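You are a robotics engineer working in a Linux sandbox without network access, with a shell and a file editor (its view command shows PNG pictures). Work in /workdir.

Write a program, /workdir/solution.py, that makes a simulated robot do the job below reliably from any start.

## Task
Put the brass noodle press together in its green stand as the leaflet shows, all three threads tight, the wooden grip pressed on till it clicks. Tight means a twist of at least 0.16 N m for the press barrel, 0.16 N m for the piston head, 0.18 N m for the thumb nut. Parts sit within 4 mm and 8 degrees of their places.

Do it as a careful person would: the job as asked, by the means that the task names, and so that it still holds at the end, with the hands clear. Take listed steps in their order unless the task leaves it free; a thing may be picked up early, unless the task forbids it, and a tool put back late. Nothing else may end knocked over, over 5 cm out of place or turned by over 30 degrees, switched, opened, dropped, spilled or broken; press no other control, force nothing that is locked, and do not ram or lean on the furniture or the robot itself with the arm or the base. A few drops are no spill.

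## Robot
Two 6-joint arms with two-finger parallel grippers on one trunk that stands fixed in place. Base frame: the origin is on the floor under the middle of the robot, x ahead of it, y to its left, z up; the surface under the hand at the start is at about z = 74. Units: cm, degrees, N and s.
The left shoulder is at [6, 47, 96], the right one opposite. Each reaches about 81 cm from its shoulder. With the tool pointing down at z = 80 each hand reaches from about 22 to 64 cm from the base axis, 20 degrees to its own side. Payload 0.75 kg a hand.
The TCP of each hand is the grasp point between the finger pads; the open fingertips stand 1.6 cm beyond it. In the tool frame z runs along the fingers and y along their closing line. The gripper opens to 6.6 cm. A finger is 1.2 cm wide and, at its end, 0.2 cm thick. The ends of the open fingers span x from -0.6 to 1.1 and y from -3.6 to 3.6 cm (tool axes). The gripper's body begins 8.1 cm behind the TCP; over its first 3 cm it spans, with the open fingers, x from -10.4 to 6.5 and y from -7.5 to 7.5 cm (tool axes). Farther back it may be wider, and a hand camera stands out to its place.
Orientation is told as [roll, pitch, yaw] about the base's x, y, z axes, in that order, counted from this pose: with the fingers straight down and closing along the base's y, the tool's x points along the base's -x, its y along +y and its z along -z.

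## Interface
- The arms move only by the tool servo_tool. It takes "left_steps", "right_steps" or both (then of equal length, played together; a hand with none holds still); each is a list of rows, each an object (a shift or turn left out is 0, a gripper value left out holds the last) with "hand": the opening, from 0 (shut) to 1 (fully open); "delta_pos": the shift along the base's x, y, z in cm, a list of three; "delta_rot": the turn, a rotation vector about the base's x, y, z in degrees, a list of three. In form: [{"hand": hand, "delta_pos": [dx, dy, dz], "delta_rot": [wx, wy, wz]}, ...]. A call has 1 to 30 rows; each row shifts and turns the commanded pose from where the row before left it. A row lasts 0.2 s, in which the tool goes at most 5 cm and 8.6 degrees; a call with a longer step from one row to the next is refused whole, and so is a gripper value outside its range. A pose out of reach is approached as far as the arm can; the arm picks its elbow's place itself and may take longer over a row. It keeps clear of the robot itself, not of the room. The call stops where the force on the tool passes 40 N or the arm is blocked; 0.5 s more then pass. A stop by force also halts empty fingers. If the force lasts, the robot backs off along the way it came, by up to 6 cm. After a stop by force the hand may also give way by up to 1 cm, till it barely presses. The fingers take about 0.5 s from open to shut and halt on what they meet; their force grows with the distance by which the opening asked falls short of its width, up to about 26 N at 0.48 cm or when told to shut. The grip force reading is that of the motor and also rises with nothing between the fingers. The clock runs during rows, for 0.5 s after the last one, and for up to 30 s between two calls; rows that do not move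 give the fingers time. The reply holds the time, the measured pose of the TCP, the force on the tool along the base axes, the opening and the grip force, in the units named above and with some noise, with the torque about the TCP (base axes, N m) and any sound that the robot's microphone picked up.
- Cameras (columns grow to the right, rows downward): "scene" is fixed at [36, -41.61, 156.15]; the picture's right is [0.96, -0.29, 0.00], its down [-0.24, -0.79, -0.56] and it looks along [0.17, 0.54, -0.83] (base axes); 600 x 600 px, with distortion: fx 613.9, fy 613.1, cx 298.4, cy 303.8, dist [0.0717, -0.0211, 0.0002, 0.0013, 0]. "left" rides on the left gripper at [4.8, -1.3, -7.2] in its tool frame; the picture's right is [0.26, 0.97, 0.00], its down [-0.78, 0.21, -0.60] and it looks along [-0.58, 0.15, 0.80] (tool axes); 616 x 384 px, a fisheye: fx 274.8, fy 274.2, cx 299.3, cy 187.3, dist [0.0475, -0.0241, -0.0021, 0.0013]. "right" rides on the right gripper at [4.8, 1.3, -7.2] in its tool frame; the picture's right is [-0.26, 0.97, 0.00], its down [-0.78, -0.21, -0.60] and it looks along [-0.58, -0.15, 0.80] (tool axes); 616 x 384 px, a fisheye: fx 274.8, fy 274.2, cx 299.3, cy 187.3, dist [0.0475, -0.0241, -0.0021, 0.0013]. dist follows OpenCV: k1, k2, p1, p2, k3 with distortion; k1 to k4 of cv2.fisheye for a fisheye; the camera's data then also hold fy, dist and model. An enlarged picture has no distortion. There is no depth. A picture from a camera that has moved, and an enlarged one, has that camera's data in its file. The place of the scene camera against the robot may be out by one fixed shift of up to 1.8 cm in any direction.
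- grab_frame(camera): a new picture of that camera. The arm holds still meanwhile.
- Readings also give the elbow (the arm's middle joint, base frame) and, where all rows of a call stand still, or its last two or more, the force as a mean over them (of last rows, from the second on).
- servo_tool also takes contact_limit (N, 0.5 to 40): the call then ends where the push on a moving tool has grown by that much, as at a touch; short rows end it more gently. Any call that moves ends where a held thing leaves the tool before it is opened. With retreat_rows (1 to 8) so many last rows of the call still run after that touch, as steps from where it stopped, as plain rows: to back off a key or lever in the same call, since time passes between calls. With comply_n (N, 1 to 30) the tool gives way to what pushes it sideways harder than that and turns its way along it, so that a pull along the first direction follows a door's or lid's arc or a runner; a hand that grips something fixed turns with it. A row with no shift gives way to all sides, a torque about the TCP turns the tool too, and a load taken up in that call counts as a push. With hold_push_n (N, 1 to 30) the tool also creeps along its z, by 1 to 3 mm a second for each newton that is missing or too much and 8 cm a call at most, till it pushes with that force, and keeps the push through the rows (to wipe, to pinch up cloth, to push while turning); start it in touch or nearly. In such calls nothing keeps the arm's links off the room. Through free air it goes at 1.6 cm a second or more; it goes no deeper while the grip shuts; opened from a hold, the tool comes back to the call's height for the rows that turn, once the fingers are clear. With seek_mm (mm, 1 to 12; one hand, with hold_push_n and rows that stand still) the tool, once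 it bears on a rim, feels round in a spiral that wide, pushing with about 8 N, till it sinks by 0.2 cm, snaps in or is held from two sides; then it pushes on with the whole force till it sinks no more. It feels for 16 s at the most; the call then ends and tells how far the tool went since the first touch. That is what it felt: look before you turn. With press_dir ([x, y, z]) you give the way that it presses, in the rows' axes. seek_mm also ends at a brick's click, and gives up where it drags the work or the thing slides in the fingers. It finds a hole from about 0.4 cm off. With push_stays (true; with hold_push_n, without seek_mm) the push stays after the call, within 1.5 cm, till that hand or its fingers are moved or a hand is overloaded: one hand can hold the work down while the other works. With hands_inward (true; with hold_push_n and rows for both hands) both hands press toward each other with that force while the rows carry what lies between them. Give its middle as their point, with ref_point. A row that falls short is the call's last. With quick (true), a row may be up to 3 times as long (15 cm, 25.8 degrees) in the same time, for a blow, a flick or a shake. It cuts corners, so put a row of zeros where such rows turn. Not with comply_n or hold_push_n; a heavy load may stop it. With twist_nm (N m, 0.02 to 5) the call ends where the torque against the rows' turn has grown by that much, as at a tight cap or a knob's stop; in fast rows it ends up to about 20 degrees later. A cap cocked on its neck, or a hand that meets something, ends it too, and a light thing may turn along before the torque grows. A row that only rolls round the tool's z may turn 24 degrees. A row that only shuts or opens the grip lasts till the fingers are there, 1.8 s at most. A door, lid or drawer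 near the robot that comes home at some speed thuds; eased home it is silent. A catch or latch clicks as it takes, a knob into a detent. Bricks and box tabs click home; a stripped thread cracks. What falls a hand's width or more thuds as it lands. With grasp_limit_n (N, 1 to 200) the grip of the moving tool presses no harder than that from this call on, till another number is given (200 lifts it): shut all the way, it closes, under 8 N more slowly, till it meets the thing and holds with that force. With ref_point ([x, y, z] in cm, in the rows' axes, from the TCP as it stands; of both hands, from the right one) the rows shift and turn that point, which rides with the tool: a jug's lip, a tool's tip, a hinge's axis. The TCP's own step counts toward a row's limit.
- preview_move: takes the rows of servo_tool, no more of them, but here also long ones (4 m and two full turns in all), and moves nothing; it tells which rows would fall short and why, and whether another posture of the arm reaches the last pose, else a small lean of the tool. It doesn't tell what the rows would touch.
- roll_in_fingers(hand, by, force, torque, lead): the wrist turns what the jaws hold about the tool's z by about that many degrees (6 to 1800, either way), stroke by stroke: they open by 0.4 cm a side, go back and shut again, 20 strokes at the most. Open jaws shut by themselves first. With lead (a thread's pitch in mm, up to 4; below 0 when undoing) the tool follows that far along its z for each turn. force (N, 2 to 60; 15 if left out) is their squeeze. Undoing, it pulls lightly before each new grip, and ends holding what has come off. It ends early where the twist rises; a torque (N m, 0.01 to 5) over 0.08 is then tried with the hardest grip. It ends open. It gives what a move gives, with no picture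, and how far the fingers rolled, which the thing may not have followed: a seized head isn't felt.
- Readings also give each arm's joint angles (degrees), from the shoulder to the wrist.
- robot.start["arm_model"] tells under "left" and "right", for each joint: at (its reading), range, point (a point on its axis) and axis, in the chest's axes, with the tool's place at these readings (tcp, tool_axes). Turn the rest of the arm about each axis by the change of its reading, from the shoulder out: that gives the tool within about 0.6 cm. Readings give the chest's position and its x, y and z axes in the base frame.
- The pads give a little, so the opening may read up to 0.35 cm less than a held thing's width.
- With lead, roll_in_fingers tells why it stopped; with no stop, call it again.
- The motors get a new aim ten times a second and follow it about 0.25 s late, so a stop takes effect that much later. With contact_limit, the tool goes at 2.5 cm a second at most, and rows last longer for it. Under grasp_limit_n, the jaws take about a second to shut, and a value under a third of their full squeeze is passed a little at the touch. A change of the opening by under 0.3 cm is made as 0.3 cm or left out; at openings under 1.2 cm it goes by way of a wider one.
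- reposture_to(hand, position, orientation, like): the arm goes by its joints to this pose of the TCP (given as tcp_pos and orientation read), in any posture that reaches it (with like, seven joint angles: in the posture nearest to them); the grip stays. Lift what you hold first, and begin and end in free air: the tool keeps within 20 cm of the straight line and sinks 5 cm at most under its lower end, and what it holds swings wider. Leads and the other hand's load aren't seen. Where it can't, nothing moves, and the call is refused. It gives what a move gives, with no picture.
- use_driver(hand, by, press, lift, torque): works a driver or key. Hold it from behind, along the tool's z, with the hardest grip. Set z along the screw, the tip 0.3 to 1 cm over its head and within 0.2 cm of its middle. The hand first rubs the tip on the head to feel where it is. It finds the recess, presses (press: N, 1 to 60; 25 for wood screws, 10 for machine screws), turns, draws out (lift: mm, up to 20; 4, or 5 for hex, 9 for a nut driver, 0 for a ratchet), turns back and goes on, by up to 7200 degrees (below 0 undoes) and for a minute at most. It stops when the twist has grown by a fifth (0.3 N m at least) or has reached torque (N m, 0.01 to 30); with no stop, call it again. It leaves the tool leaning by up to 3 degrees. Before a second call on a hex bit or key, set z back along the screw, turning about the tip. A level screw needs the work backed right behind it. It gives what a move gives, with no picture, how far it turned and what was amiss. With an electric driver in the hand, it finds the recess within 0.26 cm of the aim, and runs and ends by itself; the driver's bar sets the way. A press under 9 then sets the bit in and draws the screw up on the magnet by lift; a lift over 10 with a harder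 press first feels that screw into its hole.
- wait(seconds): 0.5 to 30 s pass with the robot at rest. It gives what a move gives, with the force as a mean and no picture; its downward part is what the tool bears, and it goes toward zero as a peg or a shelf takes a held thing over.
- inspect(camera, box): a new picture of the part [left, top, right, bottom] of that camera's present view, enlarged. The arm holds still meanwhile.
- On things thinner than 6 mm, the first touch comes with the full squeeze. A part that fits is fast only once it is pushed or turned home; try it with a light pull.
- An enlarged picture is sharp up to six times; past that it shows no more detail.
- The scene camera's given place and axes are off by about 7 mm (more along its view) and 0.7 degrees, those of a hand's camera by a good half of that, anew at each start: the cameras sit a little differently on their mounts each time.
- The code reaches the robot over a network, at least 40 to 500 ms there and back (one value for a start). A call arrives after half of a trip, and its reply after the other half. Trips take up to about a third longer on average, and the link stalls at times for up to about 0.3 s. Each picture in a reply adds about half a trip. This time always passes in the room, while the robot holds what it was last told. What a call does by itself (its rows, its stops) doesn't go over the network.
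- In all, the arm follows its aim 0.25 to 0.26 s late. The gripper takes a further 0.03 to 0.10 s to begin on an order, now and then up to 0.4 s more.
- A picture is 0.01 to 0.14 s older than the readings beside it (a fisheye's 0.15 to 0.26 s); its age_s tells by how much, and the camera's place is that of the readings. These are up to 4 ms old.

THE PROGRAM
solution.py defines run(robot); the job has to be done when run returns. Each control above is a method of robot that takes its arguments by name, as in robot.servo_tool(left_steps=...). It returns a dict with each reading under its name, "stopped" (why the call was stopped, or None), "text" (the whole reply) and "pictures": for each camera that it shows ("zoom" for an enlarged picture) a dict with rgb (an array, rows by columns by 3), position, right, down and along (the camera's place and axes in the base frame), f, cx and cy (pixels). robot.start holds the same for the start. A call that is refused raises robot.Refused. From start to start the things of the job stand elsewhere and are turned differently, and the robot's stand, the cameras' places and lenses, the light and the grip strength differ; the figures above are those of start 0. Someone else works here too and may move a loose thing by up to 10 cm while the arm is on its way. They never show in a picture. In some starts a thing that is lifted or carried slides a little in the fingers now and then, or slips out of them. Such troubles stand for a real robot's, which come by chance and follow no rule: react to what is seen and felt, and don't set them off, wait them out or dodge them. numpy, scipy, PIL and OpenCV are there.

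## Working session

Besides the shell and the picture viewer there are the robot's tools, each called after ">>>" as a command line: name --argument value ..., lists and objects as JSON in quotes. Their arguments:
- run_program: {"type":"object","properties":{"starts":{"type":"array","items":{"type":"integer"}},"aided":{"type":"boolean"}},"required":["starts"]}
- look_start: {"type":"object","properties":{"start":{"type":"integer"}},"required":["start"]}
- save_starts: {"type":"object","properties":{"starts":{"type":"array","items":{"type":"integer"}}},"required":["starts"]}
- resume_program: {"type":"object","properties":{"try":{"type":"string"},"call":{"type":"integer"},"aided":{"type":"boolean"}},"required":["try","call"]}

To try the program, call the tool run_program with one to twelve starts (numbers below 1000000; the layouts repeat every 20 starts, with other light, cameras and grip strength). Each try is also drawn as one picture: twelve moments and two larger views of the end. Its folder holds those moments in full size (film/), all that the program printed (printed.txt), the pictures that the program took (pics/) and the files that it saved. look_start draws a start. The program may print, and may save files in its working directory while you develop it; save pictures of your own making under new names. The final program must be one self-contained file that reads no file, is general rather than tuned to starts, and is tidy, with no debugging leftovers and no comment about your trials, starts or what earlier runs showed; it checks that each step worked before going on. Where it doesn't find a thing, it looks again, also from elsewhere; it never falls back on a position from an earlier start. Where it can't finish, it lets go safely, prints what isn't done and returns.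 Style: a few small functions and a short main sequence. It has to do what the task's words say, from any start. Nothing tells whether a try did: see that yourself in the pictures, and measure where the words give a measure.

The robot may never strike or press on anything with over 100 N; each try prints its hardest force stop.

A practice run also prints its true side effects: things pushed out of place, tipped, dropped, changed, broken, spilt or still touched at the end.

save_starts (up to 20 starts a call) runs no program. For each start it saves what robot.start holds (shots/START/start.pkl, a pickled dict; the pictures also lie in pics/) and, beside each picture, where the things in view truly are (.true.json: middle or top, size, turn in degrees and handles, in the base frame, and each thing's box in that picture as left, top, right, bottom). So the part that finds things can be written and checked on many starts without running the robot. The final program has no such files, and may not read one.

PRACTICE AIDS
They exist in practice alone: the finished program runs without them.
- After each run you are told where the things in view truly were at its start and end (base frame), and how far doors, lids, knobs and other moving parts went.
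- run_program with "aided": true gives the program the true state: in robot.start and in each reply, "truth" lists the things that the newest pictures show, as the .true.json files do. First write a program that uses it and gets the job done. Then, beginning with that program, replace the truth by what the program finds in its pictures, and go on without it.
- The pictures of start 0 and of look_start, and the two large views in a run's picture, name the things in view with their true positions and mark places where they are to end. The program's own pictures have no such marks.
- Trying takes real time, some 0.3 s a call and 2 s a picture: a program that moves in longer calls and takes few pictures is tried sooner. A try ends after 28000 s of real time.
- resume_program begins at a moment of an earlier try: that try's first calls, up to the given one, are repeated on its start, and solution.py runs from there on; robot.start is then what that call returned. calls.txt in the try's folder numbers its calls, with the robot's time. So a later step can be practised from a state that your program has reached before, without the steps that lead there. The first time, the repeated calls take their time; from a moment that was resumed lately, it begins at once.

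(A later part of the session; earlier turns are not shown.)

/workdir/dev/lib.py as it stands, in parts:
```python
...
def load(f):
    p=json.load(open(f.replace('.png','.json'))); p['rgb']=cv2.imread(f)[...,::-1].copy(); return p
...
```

```bash
cd /workdir; for r in runs/037*; do echo $r $(grep -c "stroke " $r/notes.txt) $(grep -c "swing" $r/notes.txt); done; grep -n "stroke \|== " runs/037*start0/notes.txt | cut -c1-170 | head -150
```

```text
runs/037_start0 137 44
runs/037_start1 62 5
runs/037_start16 116 41
runs/037_start17 85 26
runs/037_start18 0 0
runs/037_start19 91 17
runs/037_start3 63 5
runs/037_start4 0 0
runs/037_start5 92 18
runs/037_start7 33 2
runs/037_start8 58 18
runs/037_start9 95 25
114:    stroke 155 barrel left from 1 asked 90 0.13 hand 90  | barrel 90 ring 3 | tilt 0 [51.1, 4.0, 81.6] miss [ 0.03 -0.    0.16] grip 25.9
116:    stroke 161 barrel left from 2 asked 90 0.13 hand 89  | barrel 89 ring 0 | tilt 0 [51.1, 4.0, 81.6] miss [ 0.03 -0.03  0.36] grip 25.8
117:    stroke 165 barrel left from 2 asked 90 0.13 hand 90  | barrel 90 ring 0 | tilt 0 [51.1, 4.0, 81.5] miss [-0.13  0.    0.13] grip 26.7
118:    stroke 169 barrel left from 1 asked 90 0.13 hand 90  | barrel 89 ring 0 | tilt 0 [51.1, 4.0, 81.5] miss [ 0.03 -0.08  0.29] grip 25.5
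119:    stroke 173 barrel left from 2 asked 90 0.13 hand 89  | barrel 89 ring 0 | tilt 0 [51.1, 4.0, 81.4] miss [-0.07  0.01  0.22] grip 25.8
120:    stroke 177 barrel left from 2 asked 90 0.13 hand 89  | barrel 90 ring 0 | tilt 0 [51.1, 3.9, 81.4] miss [0.02 0.05 0.36] grip 25.8
121:    stroke 181 barrel left from 2 asked 90 0.13 hand 90  | barrel 90 ring 0 | tilt 0 [51.1, 4.0, 81.3] miss [ 0.04 -0.    0.51] grip 25.8
122:    stroke 185 barrel left from 1 asked 90 0.13 hand 90  | barrel 90 ring 0 | tilt 0 [51.1, 4.0, 81.3] miss [-0.19  0.05  0.1 ] grip 26.0
123:    stroke 189 barrel left from 1 asked 90 0.13 hand 90  | barrel 90 ring 0 | tilt 0 [51.1, 4.0, 81.2] miss [-0.05  0.08  0.07] grip 25.7
124:    stroke 193 barrel left from 2 asked 90 0.13 hand 89  | barrel 90 ring 0 | tilt 0 [51.1, 4.0, 81.2] miss [0.02 0.03 0.  ] grip 25.9
125:    stroke 197 barrel left from 2 asked 90 0.13 hand 90  | barrel 90 ring 0 | tilt 0 [51.2, 3.9, 81.1] miss [-0.17  0.08  0.15] grip 26.0
126:    stroke 201 barrel left from 2 asked 90 0.13 hand 90  | barrel 91 ring 0 | tilt 0 [51.1, 3.9, 81.1] miss [ 0.02 -0.01 -0.04] grip 26.0
128:    stroke 205 barrel left from 2 asked 90 0.13 hand 54 STOP | barrel 53 ring -2 | tilt 0 [51.2, 3.9, 81.0] miss [-0.11  0.03 -0.01] grip 26.5
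130:    stroke 209 barrel left from 3 asked 15 0.13 hand 9 STOP | barrel 2 ring 2 | tilt 0 [51.1, 4.0, 81.0] miss [ 0.18 -0.02 -0.21] grip 25.8
133:    stroke 214 barrel left from 2 asked 15 - hand 14  | barrel 1 ring 0 | tilt 0 [51.1, 3.9, 81.1] miss [-0.08 -0.02 -0.11] grip 25.7
134:    stroke 218 barrel left from 2 asked 15 - hand 14  | barrel 1 ring 0 | tilt 0 [51.2, 3.9, 81.1] miss [-0.   -0.03 -0.14] grip 26.4
135:    stroke 222 barrel left from 1 asked 15 - hand 14  | barrel 1 ring 0 | tilt 0 [51.1, 3.9, 81.0] miss [ 0.14 -0.03  0.38] grip 26.5
138:    stroke 226 barrel left from 2 asked 15 0.2 hand 2 STOP | barrel -3 ring -2 | tilt 0 [51.1, 4.0, 81.1] miss [ 0.07 -0.13 -0.01] grip 25.7
141:    stroke 233 barrel left from 2 asked 15 0.3 hand 13 STOP | barrel 2 ring 2 | tilt 0 [51.1, 4.0, 81.1] miss [ 0.05 -0.16 -0.09] grip 25.9
142:    stroke 237 barrel left from 2 asked 15 0.42 hand 14  | barrel 1 ring 1 | tilt 0 [51.1, 3.9, 81.0] miss [-0.15  0.06  0.01] grip 26.0
145:    stroke 244 barrel left from -36 asked 15 0.2 hand 2 STOP | barrel -3 ring -3 | tilt 0 [51.2, 4.0, 81.1] miss [-0.27 -0.05 -0.13] grip 25.8
148:    stroke 251 barrel left from -35 asked 15 0.3 hand 4 STOP | barrel 0 ring 0 | tilt 0 [51.2, 3.9, 81.0] miss [-0.01  0.06  0.04] grip 26.4
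150:    stroke 258 barrel left from -36 asked 15 0.42 hand 14  | barrel 3 ring 3 | tilt 0 [51.1, 3.9, 81.0] miss [0.02 0.03 0.28] grip 26.0
153:    stroke 263 barrel left from -68 asked 15 0.2 hand 12 STOP | barrel -1 ring -1 | tilt 0 [51.2, 3.9, 81.1] miss [ 0.   -0.02  0.48] grip 25.4
155:    stroke 267 barrel left from -68 asked 15 0.3 hand 12 STOP | barrel 1 ring 0 | tilt 0 [51.2, 3.9, 81.1] miss [-0.11 -0.1   0.17] grip 26.1
157:    stroke 271 barrel left from -68 asked 15 0.42 hand 13 STOP | barrel 0 ring 0 | tilt 0 [51.2, 3.9, 81.1] miss [-0.14 -0.09 -0.07] grip 25.9
160:    stroke 277 barrel left from 2 asked 15 - hand 14  | barrel 0 ring 0 | tilt 0 [51.1, 3.9, 81.0] miss [-0.03 -0.04  0.04] grip 26.5
161:    stroke 281 barrel left from 2 asked 15 - hand 14  | barrel 1 ring 1 | tilt 0 [51.1, 4.0, 81.0] miss [0.05 0.06 0.01] grip 25.6
162:    stroke 285 barrel left from 2 asked 15 - hand 14  | barrel 0 ring -1 | tilt 0 [51.2, 4.0, 81.1] miss [ 0.08 -0.02  0.26] grip 26.1
198:    stroke 340 head left from 1 asked 90 0.13 hand 89  | head 89 barrel 0 ring 0 | tilt 0 [51.2, 3.9, 89.7] miss [-0.01 -0.13  0.19] grip 26.2
200:    stroke 348 head left from 1 asked 90 0.13 hand 90  | head 88 barrel 0 ring 0 | tilt 0 [51.3, 3.8, 89.7] miss [-0.22 -0.06  0.13] grip 25.9
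201:    stroke 352 head left from 2 asked 90 0.13 hand 90  | head 88 barrel 0 ring 0 | tilt 0 [51.2, 3.8, 89.6] miss [-0.16 -0.01  0.1 ] grip 25.7
202:    stroke 356 head left from 2 asked 90 0.13 hand 89  | head 88 barrel 1 ring 1 | tilt 0 [51.2, 3.9, 89.6] miss [-0.16 -0.03  0.12] grip 26.3
203:    stroke 360 head left from 2 asked 90 0.13 hand 90  | head 88 barrel -1 ring -1 | tilt 0 [51.2, 3.8, 89.5] miss [-0.1   0.07  0.13] grip 25.9
204:    stroke 364 head left from 2 asked 90 0.13 hand 89  | head 89 barrel 0 ring 0 | tilt 0 [51.2, 3.8, 89.5] miss [-0.18  0.    0.12] grip 25.8
205:    stroke 368 head left from 1 asked 90 0.13 hand 89  | head 89 barrel 0 ring 0 | tilt 1 [51.3, 3.7, 89.5] miss [-0.27  0.04 -0.01] grip 26.3
206:    stroke 372 head left from 2 asked 90 0.13 hand 90  | head 91 barrel 0 ring 0 | tilt 0 [51.2, 3.8, 89.4] miss [-0.42  0.03 -0.02] grip 25.6
207:    stroke 376 head left from 2 asked 90 0.13 hand 89  | head 90 barrel 0 ring 0 | tilt 0 [51.2, 3.8, 89.3] miss [-0.23  0.09  0.1 ] grip 25.5
208:    stroke 380 head left from 2 asked 90 0.13 hand 90  | head 90 barrel 0 ring 0 | tilt 0 [51.2, 3.8, 89.3] miss [-0.17  0.04  0.13] grip 26.0
209:    stroke 384 head left from 2 asked 90 0.13 hand 89  | head 90 barrel 0 ring 0 | tilt 0 [51.3, 3.8, 89.2] miss [-0.25 -0.03  0.01] grip 25.7
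210:    stroke 388 head left from 1 asked 90 0.13 hand 90  | head 90 barrel 1 ring 1 | tilt 0 [51.2, 3.8, 89.2] miss [-0.16  0.03  0.15] grip 25.7
212:    stroke 392 head left from 1 asked 90 0.13 hand 12 STOP | head 10 barrel -1 ring -1 | tilt 0 [51.1, 4.0, 89.2] miss [-0.04 -0.13 -0.1 ] grip 25.7
215:    stroke 397 head left from -68 asked 15 0.13 hand 8 STOP | head 1 barrel 0 ring 0 | tilt 0 [51.3, 3.8, 89.2] miss [-0.14  0.06 -0.02] grip 25.6
217:    stroke 401 head left from 2 asked 15 - hand 13  | head 1 barrel 1 ring 0 | tilt 0 [51.3, 3.9, 89.2] miss [ 0.16 -0.11  0.15] grip 25.9
218:    stroke 405 head left from 1 asked 15 - hand 14  | head 0 barrel 0 ring 1 | tilt 0 [51.2, 3.8, 89.2] miss [ 0.05 -0.   -0.08] grip 26.0
219:    stroke 409 head left from 2 asked 15 - hand 14  | head 0 barrel 0 ring 0 | tilt 0 [51.3, 3.8, 89.2] miss [ 0.07  0.05 -0.04] grip 25.4
222:    stroke 413 head left from 2 asked 15 0.2 hand 1 STOP | head -3 barrel -3 ring -4 | tilt 1 [51.1, 3.9, 89.2] miss [-0.08 -0.2  -0.16] grip 26.0
225:    stroke 418 head left from 2 asked 15 0.3 hand 12 STOP | head 3 barrel 3 ring 3 | tilt 0 [51.2, 4.0, 89.2] miss [-0.21 -0.25 -0.05] grip 26.3
227:    stroke 422 head left from 1 asked 15 0.42 hand 12 STOP | head 0 barrel 0 ring 0 | tilt 1 [51.0, 4.1, 89.2] miss [-0.38 -0.26 -0.32] grip 25.9
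230:    stroke 429 head left from -35 asked 15 0.2 hand 1 STOP | head -2 barrel -2 ring -2 | tilt 0 [51.2, 4.0, 89.2] miss [-0.25 -0.01 -0.11] grip 25.9
233:    stroke 436 head left from -35 asked 15 0.3 hand 4 STOP | head 0 barrel -1 ring -1 | tilt 0 [51.3, 3.9, 89.2] miss [-0.11 -0.08  0.13] grip 25.5
236:    stroke 443 head left from -35 asked 15 0.42 hand 5 STOP | head 0 barrel 0 ring 0 | tilt 0 [51.2, 3.9, 89.2] miss [-0.12 -0.01  0.02] grip 26.2
239:    stroke 448 head left from -68 asked 15 0.2 hand 11 STOP | head 1 barrel 1 ring 1 | tilt 0 [51.3, 3.8, 89.2] miss [-0.21  0.1  -0.07] grip 26.0
241:    stroke 452 head left from -68 asked 15 0.3 hand 10 STOP | head 0 barrel 1 ring 0 | tilt 0 [51.3, 3.8, 89.2] miss [-0.19 -0.13  0.02] grip 26.0
244:    stroke 457 head left from -68 asked 15 0.42 hand 11 STOP | head 1 barrel 0 ring 1 | tilt 1 [51.4, 3.7, 89.2] miss [-0.15 -0.28  0.49] grip 25.7
246:    stroke 461 head left from 2 asked 15 - hand 14  | head 0 barrel 0 ring 0 | tilt 0 [51.3, 3.8, 89.2] miss [-0.03  0.08 -0.1 ] grip 26.1
247:    stroke 465 head left from 2 asked 15 - hand 14  | head 0 barrel 0 ring 0 | tilt 0 [51.2, 3.9, 89.2] miss [-0.07 -0.03  0.17] grip 26.4
248:    stroke 469 head left from 2 asked 15 - hand 14  | head 0 barrel 0 ring 0 | tilt 0 [51.2, 3.8, 89.2] miss [-0.08 -0.03  0.21] grip 25.8
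346:    stroke 627 nut left from 2 asked 90 0.13 hand 89  | nut 89 crank 1 head 0 barrel 0 ring 1 | tilt 0 [51.3, 3.8, 96.1] miss [ 0.05  0.03 -0.1 ] grip 25.9
348:    stroke 633 nut left from 2 asked 90 0.13 hand 89  | nut 88 crank 0 head 0 barrel 0 ring 0 | tilt 0 [51.3, 3.8, 96.1] miss [-0.14 -0.11  0.13] grip 26.1
349:    stroke 637 nut left from 2 asked 90 0.13 hand 89  | nut 89 crank 0 head 0 barrel 0 ring 0 | tilt 0 [51.3, 3.7, 96.0] miss [-0.2  0.  -0. ] grip 26.1
350:    stroke 641 nut left from 2 asked 90 0.13 hand 89  | nut 88 crank -1 head 0 barrel 0 ring 0 | tilt 0 [51.3, 3.8, 96.0] miss [-0.18 -0.03  0.02] grip 26.1
351:    stroke 645 nut left from 1 asked 90 0.13 hand 90  | nut 92 crank 1 head 0 barrel 0 ring 0 | tilt 0 [51.4, 3.7, 96.0] miss [-0.2  -0.04 -0.  ] grip 25.4
352:    stroke 649 nut left from 2 asked 90 0.13 hand 89  | nut 88 crank 0 head 0 barrel 0 ring 0 | tilt 0 [51.4, 3.7, 96.0] miss [-0.22 -0.1   0.14] grip 25.9
353:    stroke 653 nut left from 2 asked 90 0.13 hand 89  | nut 91 crank 0 head 0 barrel 0 ring 0 | tilt 0 [51.3, 3.7, 95.9] miss [-0.26  0.    0.11] grip 26.2
354:    stroke 657 nut left from 2 asked 90 0.13 hand 89  | nut 88 crank 0 head 0 barrel 0 ring 0 | tilt 0 [51.3, 3.8, 95.9] miss [-0.37 -0.06 -0.06] grip 25.9
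355:    stroke 661 nut left from 2 asked 90 0.13 hand 89  | nut 91 crank 0 head 0 barrel 0 ring 0 | tilt 0 [51.3, 3.8, 95.9] miss [-0.14 -0.1   0.09] grip 26.1
356:    stroke 665 nut left from 2 asked 90 0.13 hand 89  | nut 88 crank 0 head 0 barrel 0 ring 0 | tilt 0 [51.3, 3.7, 95.9] miss [-0.27 -0.18  0.04] grip 26.2
357:    stroke 669 nut left from 1 asked 90 0.13 hand 89  | nut 93 crank 0 head 0 barrel 0 ring 0 | tilt 0 [51.4, 3.7, 95.9] miss [-0.26 -0.02  0.13] grip 25.8
358:    stroke 673 nut left from 2 asked 90 0.13 hand 89  | nut 88 crank 0 head 0 barrel 0 ring 0 | tilt 0 [51.3, 3.8, 95.8] miss [-0.26 -0.18  0.11] grip 26.0
359:    stroke 677 nut left from 2 asked 90 0.13 hand 89  | nut 92 crank 0 head 0 barrel 0 ring 0 | tilt 0 [51.3, 3.8, 95.8] miss [-0.22 -0.21  0.07] grip 25.7
360:    stroke 681 nut left from 2 asked 90 0.13 hand 89  | nut 87 crank 0 head 0 barrel 0 ring 0 | tilt 0 [51.4, 3.7, 95.8] miss [-0.31 -0.1   0.15] grip 26.1
361:    stroke 685 nut left from 2 asked 90 0.13 hand 89  | nut 92 crank 0 head 0 barrel 0 ring 0 | tilt 0 [51.3, 3.8, 95.7] miss [-0.15 -0.    0.05] grip 25.9
362:    stroke 689 nut left from 2 asked 90 0.13 hand 89  | nut 87 crank 0 head 0 barrel 0 ring 0 | tilt 0 [51.3, 3.8, 95.7] miss [-0.15 -0.09  0.17] grip 25.6
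363:    stroke 693 nut left from 2 asked 90 0.13 hand 88  | nut 93 crank 0 head 0 barrel 0 ring 0 | tilt 0 [51.3, 3.8, 95.7] miss [-0.14 -0.17  0.15] grip 26.5
364:    stroke 697 nut left from 2 asked 90 0.13 hand 89  | nut 87 crank 0 head 0 barrel 0 ring 0 | tilt 0 [51.4, 3.7, 95.7] miss [-0.28  0.09 -0.04] grip 26.0
365:    stroke 701 nut left from 2 asked 90 0.13 hand 89  | nut 93 crank 0 head 0 barrel 0 ring 0 | tilt 0 [51.3, 3.8, 95.6] miss [-0.14 -0.1   0.24] grip 25.7
366:    stroke 705 nut left from 2 asked 90 0.13 hand 89  | nut 87 crank 0 head 0 barrel 0 ring 0 | tilt 0 [51.3, 3.8, 95.6] miss [-0.05 -0.02  0.22] grip 25.8
367:    stroke 709 nut left from 2 asked 90 0.13 hand 88  | nut 93 crank 0 head 0 barrel 0 ring 0 | tilt 1 [51.4, 3.6, 95.6] miss [-0.23 -0.13  0.24] grip 26.5
368:    stroke 713 nut left from 2 asked 90 0.13 hand 89  | nut 87 crank 0 head 0 barrel 0 ring 0 | tilt 0 [51.3, 3.7, 95.6] miss [-0.24 -0.04  0.18] grip 25.9
369:    stroke 717 nut left from 2 asked 90 0.13 hand 89  | nut 93 crank 0 head 0 barrel 0 ring 0 | tilt 0 [51.3, 3.8, 95.5] miss [-0.11 -0.07  0.12] grip 25.6
370:    stroke 721 nut left from 2 asked 90 0.13 hand 89  | nut 86 crank 0 head 0 barrel 0 ring 0 | tilt 0 [51.4, 3.7, 95.5] miss [-0.31 -0.14 -0.01] grip 25.5
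372:    stroke 725 nut left from 1 asked 90 0.13 hand 21 STOP | nut 22 crank 0 head 0 barrel 0 ring 0 | tilt 0 [51.2, 3.8, 95.5] miss [ 0.   -0.24  0.01] grip 25.7
374:    stroke 730 nut left from -68 asked 15 0.13 hand 15  | nut 0 crank 0 head 0 barrel 0 ring 0 | tilt 0 [51.3, 3.7, 95.5] miss [-0.04  0.13 -0.16] grip 25.9
376:    stroke 734 nut left from 3 asked 25 0.13 hand 16 STOP | nut 1 crank -2 head -2 barrel -2 ring -2 | tilt 1 [51.2, 3.9, 95.5] miss [ 0.   -0.15 -0.26] grip 26.2
378:    stroke 741 nut left from -68 asked 15 0.13 hand 15  | nut 2 crank 2 head 2 barrel 2 ring 2 | tilt 0 [51.3, 3.7, 95.5] miss [-0.1   0.07 -0.01] grip 26.0
380:    stroke 745 nut left from 2 asked 25 0.13 hand 17 STOP | nut -1 crank -3 head -3 barrel -3 ring -3 | tilt 0 [51.2, 3.9, 95.5] miss [ 0.02 -0.13 -0.13] grip 26.5
382:    stroke 752 nut left from -68 asked 15 0.13 hand 15  | nut 3 crank 3 head 3 barrel 3 ring 3 | tilt 0 [51.3, 3.8, 95.5] miss [-0.01  0.06 -0.12] grip 25.8
384:    stroke 756 nut left from 2 asked 25 0.13 hand 19 STOP | nut 0 crank 0 head -1 barrel 0 ring -1 | tilt 0 [51.3, 3.9, 95.5] miss [-0.16 -0.37 -0.15] grip 25.7
386:    stroke 761 nut left from -68 asked 15 0.13 hand 15  | nut 1 crank 0 head 1 barrel 0 ring 1 | tilt 0 [51.3, 3.8, 95.5] miss [-0.08 -0.03 -0.03] grip 26.0
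388:    stroke 765 nut left from 3 asked 25 0.13 hand 20 STOP | nut -2 crank -2 head -2 barrel -2 ring -2 | tilt 1 [51.2, 4.0, 95.5] miss [-0.05 -0.38 -0.18] grip 26.1
390:    stroke 772 nut left from -68 asked 15 0.13 hand 15  | nut 2 crank 2 head 2 barrel 2 ring 2 | tilt 0 [51.3, 3.8, 95.5] miss [0.04 0.02 0.07] grip 26.3
392:    stroke 776 nut left from 3 asked 25 0.13 hand 22 STOP | nut 0 crank -1 head -1 barrel -1 ring -1 | tilt 0 [51.2, 4.0, 95.5] miss [-0.05 -0.33  0.01] grip 25.9
394:    stroke 781 nut left from -68 asked 15 0.13 hand 15  | nut 1 crank 1 head 1 barrel 1 ring 1 | tilt 0 [51.3, 3.8, 95.5] miss [-0.19  0.02  0.01] grip 25.7
396:    stroke 785 nut left from 2 asked 25 0.13 hand 22 STOP | nut 0 crank -1 head -1 barrel -1 ring -1 | tilt 0 [51.2, 3.9, 95.5] miss [-0.09 -0.29 -0.08] grip 25.8
398:    stroke 790 nut left from -68 asked 15 0.13 hand 15  | nut 1 crank 1 head 1 barrel 1 ring 1 | tilt 0 [51.3, 3.8, 95.5] miss [-0.1   0.04  0.03] grip 26.3
400:    stroke 794 nut left from 2 asked 25 0.13 hand 2 STOP | nut -4 crank -4 head -4 barrel -4 ring -4 | tilt 0 [51.2, 3.9, 95.5] miss [-0.26 -0.24 -0.43] grip 26.0
402:    stroke 799 nut left from -68 asked 15 0.13 hand 15  | nut 3 crank 4 head 3 barrel 4 ring 3 | tilt 0 [51.3, 3.8, 95.5] miss [-0.06  0.06  0.09] grip 26.1
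404:    stroke 803 nut left from 3 asked 25 0.13 hand 22 STOP | nut -1 crank -1 head -1 barrel -1 ring -1 | tilt 1 [51.2, 4.0, 95.5] miss [-0.12 -0.27 -0.38] grip 26.4
406:    stroke 810 nut left from -68 asked 15 0.13 hand 15  | nut 2 crank 1 head 2 barrel 1 ring 2 | tilt 0 [51.3, 3.8, 95.5] miss [ 0.04 -0.06  0.15] grip 26.2
408:    stroke 814 nut left from 3 asked 25 0.13 hand 23 STOP | nut 0 crank 0 head -1 barrel 0 ring -1 | tilt 0 [51.2, 3.9, 95.5] miss [-0.03 -0.14 -0.08] grip 25.7
410:    stroke 821 nut left from -68 asked 15 0.13 hand 15  | nut 0 crank 0 head 1 barrel 0 ring 1 | tilt 0 [51.3, 3.8, 95.5] miss [-0.15 -0.05  0.04] grip 26.0
412:    stroke 825 nut left from 2 asked 25 0.13 hand 1 STOP | nut -3 crank -3 head -3 barrel -3 ring -3 | tilt 0 [51.2, 3.9, 95.5] miss [-0.21 -0.25 -0.32] grip 25.7
414:    stroke 830 nut left from -68 asked 15 0.13 hand 15  | nut 3 crank 3 head 3 barrel 3 ring 3 | tilt 0 [51.3, 3.8, 95.5] miss [ 0.01  0.06 -0.06] grip 26.3
416:    stroke 834 nut left from 2 asked 25 0.13 hand 2 STOP | nut -2 crank -2 head -3 barrel -2 ring -3 | tilt 0 [51.2, 3.9, 95.5] miss [-0.24 -0.28 -0.29] grip 25.7
418:    stroke 841 nut left from -68 asked 15 0.13 hand 15  | nut 2 crank 2 head 3 barrel 2 ring 3 | tilt 0 [51.3, 3.8, 95.5] miss [-0.09 -0.07  0.16] grip 25.8
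420:    stroke 847 nut left from 2 asked 25 0.13 hand 24  | nut 1 crank 0 head 0 barrel 0 ring 0 | tilt 0 [51.3, 3.8, 95.5] miss [-0.13 -0.02  0.01] grip 26.7
422:    stroke 851 nut left from 2 asked 35 0.13 hand 1 STOP | nut -4 crank -4 head -4 barrel -4 ring -4 | tilt 0 [51.3, 3.9, 95.5] miss [-0.2  -0.15 -0.15] grip 26.0
424:    stroke 858 nut left from -68 asked 15 0.13 hand 15  | nut 4 crank 4 head 4 barrel 4 ring 4 | tilt 0 [51.3, 3.8, 95.5] miss [-0.1   0.05 -0.03] grip 26.2
427:    stroke 864 nut left from 2 asked 25 0.13 hand 23 STOP | nut -1 crank -1 head -1 barrel -1 ring -1 | tilt 0 [51.2, 3.9, 95.5] miss [-0.05 -0.27 -0.03] grip 26.4
429:    stroke 869 nut left from -68 asked 15 0.13 hand 15  | nut 1 crank 1 head 1 barrel 1 ring 1 | tilt 0 [51.3, 3.8, 95.5] miss [-0.14  0.08 -0.12] grip 26.3
431:    stroke 873 nut left from 3 asked 25 0.13 hand 2 STOP | nut -3 crank -2 head -3 barrel -2 ring -3 | tilt 0 [51.3, 3.9, 95.5] miss [-0.22 -0.19 -0.29] grip 26.0
433:    stroke 878 nut left from -68 asked 15 0.13 hand 15  | nut 3 crank 2 head 3 barrel 2 ring 3 | tilt 0 [51.3, 3.8, 95.5] miss [-0.1   0.1   0.01] grip 25.6
435:    stroke 882 nut left from 3 asked 25 0.13 hand 24 STOP | nut 0 crank 0 head 0 barrel 0 ring 0 | tilt 0 [51.3, 3.8, 95.5] miss [-0.1  -0.15 -0.13] grip 26.3
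437:    stroke 887 nut left from -68 asked 15 0.13 hand 15  | nut 1 crank 0 head 0 barrel 0 ring 0 | tilt 0 [51.3, 3.8, 95.5] miss [-0.08  0.04 -0.11] grip 26.0
439:    stroke 891 nut left from 2 asked 25 0.13 hand 1 STOP | nut -4 crank -3 head -3 barrel -3 ring -3 | tilt 0 [51.3, 3.9, 95.5] miss [-0.16 -0.25 -0.19] grip 25.8
441:    stroke 898 nut left from -68 asked 15 0.13 hand 15  | nut 4 crank 3 head 3 barrel 3 ring 3 | tilt 0 [51.3, 3.8, 95.5] miss [-0.11 -0.03  0.05] grip 26.0
444:    stroke 904 nut left from 2 asked 25 0.13 hand 1 STOP | nut -3 crank -2 head -2 barrel -2 ring -3 | tilt 0 [51.3, 3.9, 95.5] miss [-0.23 -0.23 -0.22] grip 26.2
446:    stroke 911 nut left from -68 asked 15 0.13 hand 15  | nut 3 crank 2 head 2 barrel 2 ring 3 | tilt 0 [51.3, 3.8, 95.5] miss [-0.11  0.01  0.02] grip 25.7
447:    stroke 915 nut left from 3 asked 25 0.13 hand 24  | nut 0 crank 0 head 0 barrel 0 ring 0 | tilt 0 [51.3, 3.8, 95.5] miss [-0.15 -0.16  0.17] grip 25.6
449:    stroke 919 nut left from 2 asked 35 0.13 hand 2 STOP | nut -3 crank -3 head -3 barrel -3 ring -4 | tilt 0 [51.2, 3.9, 95.5] miss [-0.17 -0.29 -0.36] grip 26.2
451:    stroke 926 nut left from -68 asked 15 0.13 hand 15  | nut 3 crank 3 head 3 barrel 3 ring 4 | tilt 0 [51.3, 3.8, 95.5] miss [-0.14  0.04  0.19] grip 26.4
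453:    stroke 930 nut left from 2 asked 25 0.13 hand 2 STOP | nut -3 crank -3 head -3 barrel -3 ring -3 | tilt 0 [51.3, 3.9, 95.5] miss [-0.28 -0.21 -0.55] grip 26.0
455:    stroke 937 nut left from -68 asked 15 0.13 hand 14  | nut 3 crank 3 head 3 barrel 3 ring 3 | tilt 0 [51.3, 3.8, 95.5] miss [0.02 0.02 0.15] grip 25.6
457:    stroke 941 nut left from 3 asked 25 0.13 hand 2 STOP | nut -3 crank -3 head -3 barrel -3 ring -3 | tilt 0 [51.2, 3.9, 95.5] miss [-0.23 -0.22 -0.33] grip 25.3
459:    stroke 948 nut left from -68 asked 15 0.13 hand 15  | nut 3 crank 3 head 3 barrel 3 ring 3 | tilt 0 [51.3, 3.8, 95.5] miss [-0.1   0.04  0.  ] grip 25.7
461:    stroke 952 nut left from 3 asked 25 0.13 hand 24 STOP | nut 1 crank 0 head 0 barrel 0 ring 0 | tilt 0 [51.3, 3.8, 95.5] miss [-0.12 -0.03 -0.06] grip 26.4
464:    stroke 957 nut left from -68 asked 15 0.13 hand 2 STOP | nut -2 crank -1 head -2 barrel -1 ring -2 | tilt 0 [51.3, 3.7, 95.5] miss [ 0.04  0.11 -0.12] grip 26.5
466:    stroke 961 nut left from 2 asked 15 - hand 14  | nut 2 crank 1 head 2 barrel 1 ring 2 | tilt 0 [51.3, 3.8, 95.5] miss [-0.01  0.   -0.15] grip 26.0
467:    stroke 965 nut left from 2 asked 15 - hand 15  | nut 0 crank 0 head 0 barrel 0 ring 0 | tilt 0 [51.3, 3.8, 95.5] miss [-0.1  -0.07 -0.09] grip 26.4
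468:    stroke 969 nut left from 1 asked 15 - hand 15  | nut 0 crank 0 head 0 barrel 0 ring 0 | tilt 0 [51.3, 3.8, 95.5] miss [-0.11 -0.04  0.03] grip 25.6
470:    stroke 973 nut left from 2 asked 15 0.2 hand 15  | nut 0 crank 0 head 0 barrel 0 ring 0 | tilt 0 [51.3, 3.8, 95.5] miss [-0.03  0.03 -0.01] grip 26.0
472:    stroke 978 nut left from -36 asked 15 0.2 hand 15  | nut 0 crank 0 head 0 barrel 0 ring 0 | tilt 0 [51.3, 3.7, 95.5] miss [-0.11  0.07  0.24] grip 25.8
474:    stroke 983 nut left from -68 asked 15 0.2 hand 15  | nut 0 crank 0 head 0 barrel 0 ring 0 | tilt 0 [51.3, 3.8, 95.5] miss [-0.1   0.02  0.1 ] grip 26.0
476:    stroke 987 nut left from 2 asked 15 - hand 15  | nut 0 crank 0 head 0 barrel 0 ring 0 | tilt 0 [51.3, 3.8, 95.5] miss [-0.01 -0.07  0.01] grip 25.9
477:    stroke 991 nut left from 2 asked 15 - hand 15  | nut 0 crank 1 head 0 barrel 0 ring 0 | tilt 0 [51.3, 3.8, 95.5] miss [-0.09 -0.1   0.15] grip 26.2
478:    stroke 995 nut left from 2 asked 15 - hand 14  | nut 1 crank 0 head 0 barrel 0 ring 0 | tilt 0 [51.3, 3.8, 95.5] miss [-0.12 -0.07  0.15] grip 26.1
```

```bash
cd /workdir; cat dev/tw.py; for r in runs/037*; do echo "== $r"; grep "stroke .* nut " $r/notes.txt | grep -v "asked 90 0.13 hand \(8[5-9]\|9\)" | cut -c12-100,150-  | awk '{print}' | sed 's/left from//; s/crank [-0-9]* //; s/barrel.*grip/grip/' | head -24; done | cut -c1-110 | head -230
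```

```text
src=open('/workdir/dev/kp3.py').read(); exec(src[:src.rindex("if __name__")])
# tw.py RUN: the last strokes of each thread
for run in sorted(glob.glob('runs/'+sys.argv[1]+'*')):
    L=pickle.load(open(run+'/log.pkl','rb')); st=int(run.split('_start')[1])
    arms={s:Arm(types.SimpleNamespace(start={**L[0][2],'pictures':fake(0).start['pictures']}),s) for s in ('left','right')}
    idx=[i for i,(n,k,o) in enumerate(L) if 'twist_nm' in k]
    stops=[j for j,i in enumerate(idx) if L[i][2]['stopped']]
    show=sorted({j+d for j in stops for d in (-2,-1,0,1) if 0<=j+d<len(idx) and abs(idx[j+d]-idx[j])<16})
    print(run)
    for j in show:
        i=idx[j]; n,k,o=L[i]; side='left' if 'left_steps' in k else 'right'; arm=arms[side]
        tt=lambda o:{x['name'].split()[-1]:x for x in o['truth']}
        a,b,c=tt(L[i-1][2]),tt(o),tt(L[i+1][2]); arm.take(L[i-1][2]); A=arm.pose; arm.take(o); B=arm.pose
        name={0.24:'barrel',0.23:'head',0.215:'nut'}.get(k['twist_nm']) or ('barrel' if A[2,3]<85 else 'head' if A[2,3]<90 else 'nut')
        if len(sys.argv)>2 and name not in sys.argv[2]: continue
        T,J=arm.fk(arm.q,True); J=J.copy(); J[:3]*=180/np.pi/100; tau=J.T@np.r_[arm['force'],arm['torque']]
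        d=lambda n:f"{n} {wrap(a[n]['yaw']-b[n]['yaw']):.0f}/{wrap(a[n]['yaw']-c[n]['yaw']):.0f}" if n in a and n in b and n in c else ''
        print(f"  {i} {name} {side} from {bearing(A[:,2]):.0f} turned {-gap(A,B)[5]:.0f} {'STOP '+o['stopped'][:20] if o['stopped'] else ''} |",*[d(n) for n in ('nut','crank','head','barrel','ring')[{'nut':0,'head':2,'barrel':3}[name]:]],'| tilt',b[name]['tilt'],b[name]['centre'],'Tz',arm['torque'][2],'tau',tau[3:],'grip',arm['gripper_force'])
== runs/037_start0
725 nut  1 asked 90 0.13 hand 21 STOP | nut 22 head 0 grip 25.7
730 nut  -68 asked 15 0.13 hand 15  | nut 0 head 0 barrel 0 ring 0 | tilip 25.9
734 nut  3 asked 25 0.13 hand 16 STOP | nut 1 head -2 grip 26.2
741 nut  -68 asked 15 0.13 hand 15  | nut 2 head 2 barrel 2 ring 2 | tilip 26.0
745 nut  2 asked 25 0.13 hand 17 STOP | nut -1 head -3 grip 26.5
752 nut  -68 asked 15 0.13 hand 15  | nut 3 head 3 barrel 3 ring 3 | tilip 25.8
756 nut  2 asked 25 0.13 hand 19 STOP | nut 0 head -1 grip 25.7
761 nut  -68 asked 15 0.13 hand 15  | nut 1 head 1 barrel 0 ring 1 | tilip 26.0
765 nut  3 asked 25 0.13 hand 20 STOP | nut -2 head -2 grip 26.1
772 nut  -68 asked 15 0.13 hand 15  | nut 2 head 2 barrel 2 ring 2 | til26.3
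776 nut  3 asked 25 0.13 hand 22 STOP | nut 0 head -1 grip 25.9
781 nut  -68 asked 15 0.13 hand 15  | nut 1 head 1 barrel 1 ring 1 | tilip 25.7
785 nut  2 asked 25 0.13 hand 22 STOP | nut 0 head -1 grip 25.8
790 nut  -68 asked 15 0.13 hand 15  | nut 1 head 1 barrel 1 ring 1 | tilip 26.3
794 nut  2 asked 25 0.13 hand 2 STOP | nut -4 head -4 grip 26.0
799 nut  -68 asked 15 0.13 hand 15  | nut 3 head 3 barrel 4 ring 3 | tilip 26.1
803 nut  3 asked 25 0.13 hand 22 STOP | nut -1 head -1 grip 26.4
810 nut  -68 asked 15 0.13 hand 15  | nut 2 head 2 barrel 1 ring 2 | tilip 26.2
814 nut  3 asked 25 0.13 hand 23 STOP | nut 0 head -1 grip 25.7
821 nut  -68 asked 15 0.13 hand 15  | nut 0 head 1 barrel 0 ring 1 | tilip 26.0
825 nut  2 asked 25 0.13 hand 1 STOP | nut -3 head -3 grip 25.7
830 nut  -68 asked 15 0.13 hand 15  | nut 3 head 3 barrel 3 ring 3 | tilip 26.3
834 nut  2 asked 25 0.13 hand 2 STOP | nut -2 head -3 grip 25.7
841 nut  -68 asked 15 0.13 hand 15  | nut 2 head 3 barrel 2 ring 3 | tilip 25.8
== runs/037_start1
587 nut  2 asked 90 0.13 hand 50 STOP | nut 35 head -1 grip 21.8
593 nut  2 asked 15 0.13 hand 14 STOP | nut 1 head 1 grip 22.2
597 nut  1 asked 15 - hand 15  | nut 0 head 0 barrel 0 ring 0 | tilt 0 [.2
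601 nut  1 asked 15 - hand 15  | nut 1 head 0 barrel 0 ring 0 | tilt 0 [.9
605 nut  1 asked 15 - hand 15  | nut 0 head 0 barrel 0 ring 0 | tilt 0 [.9
== runs/037_start16
704 nut  1 asked 90 0.13 hand 18 STOP | nut 19 head 0 grip 33.1
709 nut  -68 asked 15 0.13 hand 15  | nut 2 head 0 barrel 0 ring 0 | tilip 33.0
715 nut  2 asked 25 0.13 hand 15 STOP | nut 0 head -2 grip 32.7
720 nut  -68 asked 15 0.13 hand 15  | nut 2 head 2 barrel 2 ring 2 | tilip 32.9
724 nut  2 asked 25 0.13 hand 17 STOP | nut 0 head -1 grip 33.4
731 nut  -68 asked 15 0.13 hand 15  | nut 1 head 1 barrel 1 ring 1 | tilip 33.6
735 nut  2 asked 25 0.13 hand 20 STOP | nut 2 head -2 grip 32.5
740 nut  -69 asked 15 0.13 hand 16  | nut 1 head 2 barrel 1 ring 2 | tilip 32.2
746 nut  2 asked 25 0.13 hand 2 STOP | nut -3 head -3 grip 32.5
751 nut  -68 asked 15 0.13 hand 15  | nut 3 head 3 barrel 3 ring 3 | tilip 32.7
757 nut  2 asked 25 0.13 hand 21 STOP | nut 0 head -1 grip 32.8
764 nut  -68 asked 15 0.13 hand 15  | nut 1 head 1 barrel 1 ring 1 | til33.0
770 nut  1 asked 25 0.13 hand 2 STOP | nut -3 head -3 grip 33.4
775 nut  -68 asked 15 0.13 hand 15  | nut 3 head 3 barrel 3 ring 3 | til32.8
781 nut  2 asked 25 0.13 hand 2 STOP | nut -3 head -4 grip 33.0
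786 nut  -68 asked 15 0.13 hand 15  | nut 3 head 4 barrel 3 ring 4 | til33.4
792 nut  2 asked 25 0.13 hand 25  | nut 1 head 0 barrel 0 ring 0 | tilt  32.6
796 nut  2 asked 35 0.13 hand 2 STOP | nut -4 head -4 grip 33.1
801 nut  -68 asked 15 0.13 hand 15  | nut 4 head 4 barrel 4 ring 4 | tilip 33.1
805 nut  3 asked 25 0.13 hand 24  | nut 1 head 0 barrel 0 ring 0 | tilt  33.3
809 nut  2 asked 35 0.13 hand 34  | nut 5 head 0 barrel 0 ring 0 | tilt  32.5
813 nut  2 asked 45 0.13 hand 1 STOP | nut -3 head -3 grip 32.7
818 nut  -68 asked 15 0.13 hand 5 STOP | nut 2 head 2 grip 33.2
822 nut  2 asked 15 - hand 14  | nut 2 head 1 barrel 1 ring 1 | tilt 0 [
== runs/037_start17
624 nut  2 asked 90 0.13 hand 18 STOP | nut 20 head 0 grip 29.7
629 nut  -68 asked 15 0.13 hand 15  | nut 0 head 0 barrel 0 ring 0 | tilip 30.3
635 nut  2 asked 25 0.13 hand 16 STOP | nut 0 head -3 grip 30.0
640 nut  -68 asked 15 0.13 hand 15  | nut 3 head 3 barrel 3 ring 4 | til30.0
646 nut  2 asked 25 0.13 hand 20 STOP | nut 0 head -2 grip 29.9
653 nut  -68 asked 15 0.13 hand 15  | nut 3 head 2 barrel 3 ring 3 | tilip 29.8
659 nut  2 asked 25 0.13 hand 25  | nut 2 head 0 barrel 0 ring 0 | tilt  29.6
663 nut  2 asked 35 0.13 hand 1 STOP | nut -4 head -4 grip 30.2
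670 nut  -68 asked 15 0.13 hand 15  | nut 4 head 4 barrel 4 ring 4 | tilip 30.2
674 nut  2 asked 25 0.13 hand 1 STOP | nut -3 head -3 grip 30.4
681 nut  -68 asked 15 0.13 hand 15  | nut 3 head 3 barrel 4 ring 4 | tilip 30.1
687 nut  2 asked 25 0.13 hand 2 STOP | nut -3 head -3 grip 30.2
694 nut  -68 asked 15 0.13 hand 15  | nut 4 head 3 barrel 4 ring 4 | tilip 30.6
700 nut  2 asked 25 0.13 hand 1 STOP | nut -3 head -2 grip 30.2
705 nut  -68 asked 15 0.13 hand 15  | nut 3 head 2 barrel 3 ring 3 | tilip 29.8
711 nut  2 asked 25 0.13 hand 1 STOP | nut -2 head -2 grip 29.7
716 nut  -68 asked 15 0.13 hand 15  | nut 2 head 2 barrel 2 ring 2 | tilip 29.9
722 nut  2 asked 25 0.13 hand 2 STOP | nut -3 head -3 grip 30.7
727 nut  -68 asked 15 0.13 hand 15  | nut 3 head 3 barrel 3 ring 4 | tilip 29.6
733 nut  2 asked 25 0.13 hand 1 STOP | nut -2 head -2 grip 30.0
740 nut  -68 asked 15 0.13 hand 15  | nut 2 head 2 barrel 3 ring 3 | tilip 29.2
746 nut  3 asked 25 0.13 hand 24  | nut 0 head 0 barrel 0 ring 0 | tilt  29.9
750 nut  2 asked 35 0.13 hand 1 STOP | nut -1 head -1 grip 30.0
757 nut  -68 asked 15 0.13 hand 3 STOP | nut -1 head -1 grip 30.6
== runs/037_start18
== runs/037_start19
682 nut  1 asked 90 0.13 hand 84 STOP | nut 69 head -1 grip 21.2
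686 nut  2 asked 15 0.13 hand 14 STOP | nut 1 head 1 grip 21.2
690 nut  1 asked 15 - hand 15  | nut 0 head 0 barrel 0 ring 0 | tilt 0 [.3
694 nut  1 asked 15 - hand 14  | nut 1 head 0 barrel 0 ring 0 | tilt 0 [.4
698 nut  1 asked 15 - hand 14  | nut 0 head 0 barrel 0 ring 0 | tilt 0 [
702 nut  1 asked 15 0.2 hand 15  | nut 0 head 0 barrel 0 ring 0 | tilt 06
707 nut  -36 asked 15 0.2 hand 15  | nut 1 head 0 barrel 0 ring 0 | tiltp 20.8
712 nut  -69 asked 15 0.2 hand 15  | nut 0 head 0 barrel 0 ring 0 | tiltp 20.8
716 nut  2 asked 15 - hand 14  | nut 0 head 0 barrel 0 ring 0 | tilt 0 [
720 nut  1 asked 15 - hand 15  | nut 0 head 0 barrel 0 ring 0 | tilt 0 [.6
724 nut  1 asked 15 - hand 15  | nut 0 head 0 barrel 0 ring 0 | tilt 0 [.0
== runs/037_start3
578 nut  2 asked 90 0.13 hand 13 STOP | nut 14 head 0 grip 26.3
583 nut  -68 asked 15 0.13 hand 9 STOP | nut 0 head -1 grip 26.2
587 nut  3 asked 15 - hand 14  | nut 5 head 1 barrel 1 ring 1 | tilt 0 [.9
591 nut  2 asked 15 - hand 15  | nut 2 head 0 barrel 0 ring 0 | tilt 0 [.7
595 nut  2 asked 15 - hand 15  | nut 0 head 0 barrel 0 ring 0 | tilt 0 [.9
== runs/037_start4
== runs/037_start5
696 nut  1 asked 90 0.13 hand 27 STOP | nut 13 head 0 grip 26.3
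701 nut  -68 asked 15 0.13 hand 8 STOP | nut 9 head 0 grip 26.4
705 nut  2 asked 15 - hand 14  | nut 5 head 0 barrel 0 ring 0 | tilt 0 [.4
709 nut  2 asked 15 - hand 15  | nut 1 head 0 barrel 0 ring 0 | tilt 0 [.8
713 nut  1 asked 15 - hand 15  | nut 0 head 0 barrel 0 ring 0 | tilt 0 [.0
717 nut  2 asked 15 0.2 hand 8 STOP | nut 0 head 0 barrel 0 ring -1 | tirip 25.8
722 nut  2 asked 15 0.3 hand 14  | nut 1 head 1 barrel 0 ring 1 | tilt 025.0
729 nut  -36 asked 15 0.2 hand 12 STOP | nut 0 head 0 grip 26.5
735 nut  -36 asked 15 0.3 hand 14  | nut 0 head 0 barrel 0 ring 0 | tiltp 26.1
740 nut  -69 asked 15 0.2 hand 11 STOP | nut -1 head -1 grip 26.0
744 nut  -69 asked 15 0.3 hand 14  | nut 2 head 1 barrel 1 ring 1 | tiltp 25.9
748 nut  2 asked 15 - hand 14  | nut 0 head 0 barrel 0 ring 0 | tilt 0 [.7
752 nut  1 asked 15 - hand 14  | nut 0 head 0 barrel 0 ring 0 | tilt 0 [.3
756 nut  1 asked 15 - hand 14  | nut 1 head 0 barrel 0 ring 0 | tilt 0 [.9
== runs/037_start7
== runs/037_start8
== runs/037_start9
714 nut  1 asked 90 0.13 hand 60 STOP | nut 46 head -1 grip 32.8
718 nut  2 asked 15 0.13 hand 1 STOP | nut -2 head -2 grip 33.0
723 nut  2 asked 15 - hand 14  | nut 3 head 3 barrel 3 ring 3 | tilt 0 [.8
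727 nut  2 asked 15 - hand 15  | nut 0 head 0 barrel 0 ring 0 | tilt 0 [.7
731 nut  2 asked 15 - hand 15  | nut 0 head 0 barrel 0 ring 0 | tilt 0 [.6
735 nut  1 asked 15 0.2 hand 15  | nut 0 head 0 barrel 0 ring 0 | tilt 033.3
740 nut  -36 asked 15 0.2 hand 4 STOP | nut -2 head -2 grip 32.7
747 nut  -35 asked 15 0.3 hand 15  | nut 3 head 2 barrel 2 ring 2 | tiltp 33.5
754 nut  -68 asked 15 0.2 hand 1 STOP | nut -2 head -2 grip 32.7
759 nut  -68 asked 15 0.3 hand 14  | nut 2 head 2 barrel 2 ring 2 | tiltp 33.1
765 nut  2 asked 15 - hand 14  | nut 0 head 0 barrel 0 ring 0 | tilt 0 [.4
769 nut  2 asked 15 - hand 15  | nut 0 head 0 barrel 0 ring 0 | tilt 0 [
773 nut  2 asked 15 - hand 15  | nut 0 head 0 barrel 0 ring 0 | tilt 0 [.1
```

```bash
cd /workdir; ls runs/037_start0 | head -40; cat runs/037_start0/printed.txt; python3 - <<'E'
import pickle
L=pickle.load(open('/workdir/runs/037_start0/log.pkl','rb'))
print(L[725][2]['text'][:3000])
print(L[725][2]['truth'])
E
```

```text
calls.txt
film
film.png
goes.pkl
log.pkl
looks.pkl
notes.txt
pics
printed.txt
sends.pkl
solution.py
start.pkl
state_1055_fit_grip.pkl
state_111_fit_disc.pkl
state_142_fit_barrel.pkl
state_288_tight_barrel.pkl
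state_325_fit_head.pkl
state_42_survey_.pkl
state_472_tight_head.pkl
state_512_fit_crank.pkl
state_572_fit_washer.pkl
state_612_fit_nut.pkl
state_73_fit_ring.pkl
state_998_tight_nut.pkl
calls 1061 real 4603
time_s: 1898.1
left_tcp_pos: [50.18, 3.57, 96.69]
left_orientation: [-0.5, -45.6, -21.3]
left_force: [-3.2, 5.0, -0.3]
left_torque: [-0.06, -0.03, -0.09]
left_opening: 2.48
left_gripper_force: 26.4
left_joint angles: [50.9, 30.2, 0.0, 75.7, -34.6, 37.6, 50.3]
left_elbow: [18.8, 31.3, 118.9]
right_tcp_pos: [25.4, -32.73, 96.73]
right_orientation: [-2.4, -3.5, 39.0]
right_force: [-1.0, -0.8, -0.2]
right_torque: [0.04, 0.02, 0.04]
right_opening: 4.0
right_gripper_force: 0.1
right_joint angles: [38.3, -21.8, 0.0, 130.1, -2.5, 68.3, 0.2]
right_elbow: [1.61, -50.51, 126.09]
left joints allow a turn about the tool's z of: [220.0, -120.0]
chest position: [0.0, 0.0, 95.99]
chest axes: [[1.0, 0.0, -0.0001], [0.0, 1.0, 0.0], [0.0001, 0.0, 1.0]]
stopped in row 5 (left hand): the torque grew by the amount asked; the commanded pose is now the measured one
[{'name': 'lugged ring', 'centre': [51.3, 3.8, 77.1], 'size': [8.0, 5.8, 1.5], 'yaw': -93.0, 'tilt': 0, 'foot_top_z': [76.3, 77.8]}, {'name': 'noodle disc', 'centre': [51.3, 3.8, 76.7], 'size': [4.8, 4.8, 0.2], 'yaw': 171.0, 'tilt': 0, 'foot_top_z': [76.6, 76.8]}, {'name': 'press crank', 'centre': [51.2, 3.8, 94.7], 'size': [12.0, 2.3, 3.7], 'yaw': -91.0, 'tilt': 0, 'foot_top_z': [92.8, 96.6]}, {'name': 'steel washer', 'centre': [51.2, 3.8, 94.5], 'size': [2.2, 2.2, 0.3], 'yaw': -36.0, 'tilt': 0, 'foot_top_z': [94.3, 94.6]}, {'name': 'press barrel', 'centre': [51.3, 3.8, 81.1], 'size': [9.8, 5.0, 8.5], 'yaw': 178.0, 'tilt': 0, 'foot_top_z': [76.8, 85.3]}, {'name': 'piston head', 'centre': [51.3, 3.8, 89.2], 'size': [5.8, 5.8, 12.9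], 'yaw': -67.0, 'tilt': 0, 'foot_top_z': [82.7, 95.6]}, {'name': 'thumb nut', 'centre': [51.2, 3.8, 95.5], 'size': [2.6, 2.5, 1.8], 'yaw': -121.0, 'tilt': 0, 'foot_top_z': [94.6, 96.4]}, {'name': 'crank grip', 'centre': [63.2, -24.1, 77.1], 'size': [2.5, 2.4, 4.5], 'yaw': -90.0, 'tilt': 0, 'foot_top_z': [74.9, 79.4]}, {'name': 'press stand', 'centre': [51.3, 3.8, 75.9], 'size': [14.0, 11.0, 2.1], 'yaw': -90.0, 'tilt': 0, 'foot_top_z': [74.9, 77.0]}, {'name': 'press board', 'centre': [57.2, 3.9, 74.9], 'size': [72.0, 31.0, 1.9], 'yaw': -90.0, 'tilt': 0, 'foot_top_z': [74.0, 75.9]}, {'name': 'noodle press leaflet', 'centre': [84.0, 2.3, 87.3], 'size': [42.0, 19.3, 26.5], 'yaw': -90.0, 'tilt': 0, 'foot_top_z': [74.0, 100.5]}]
```

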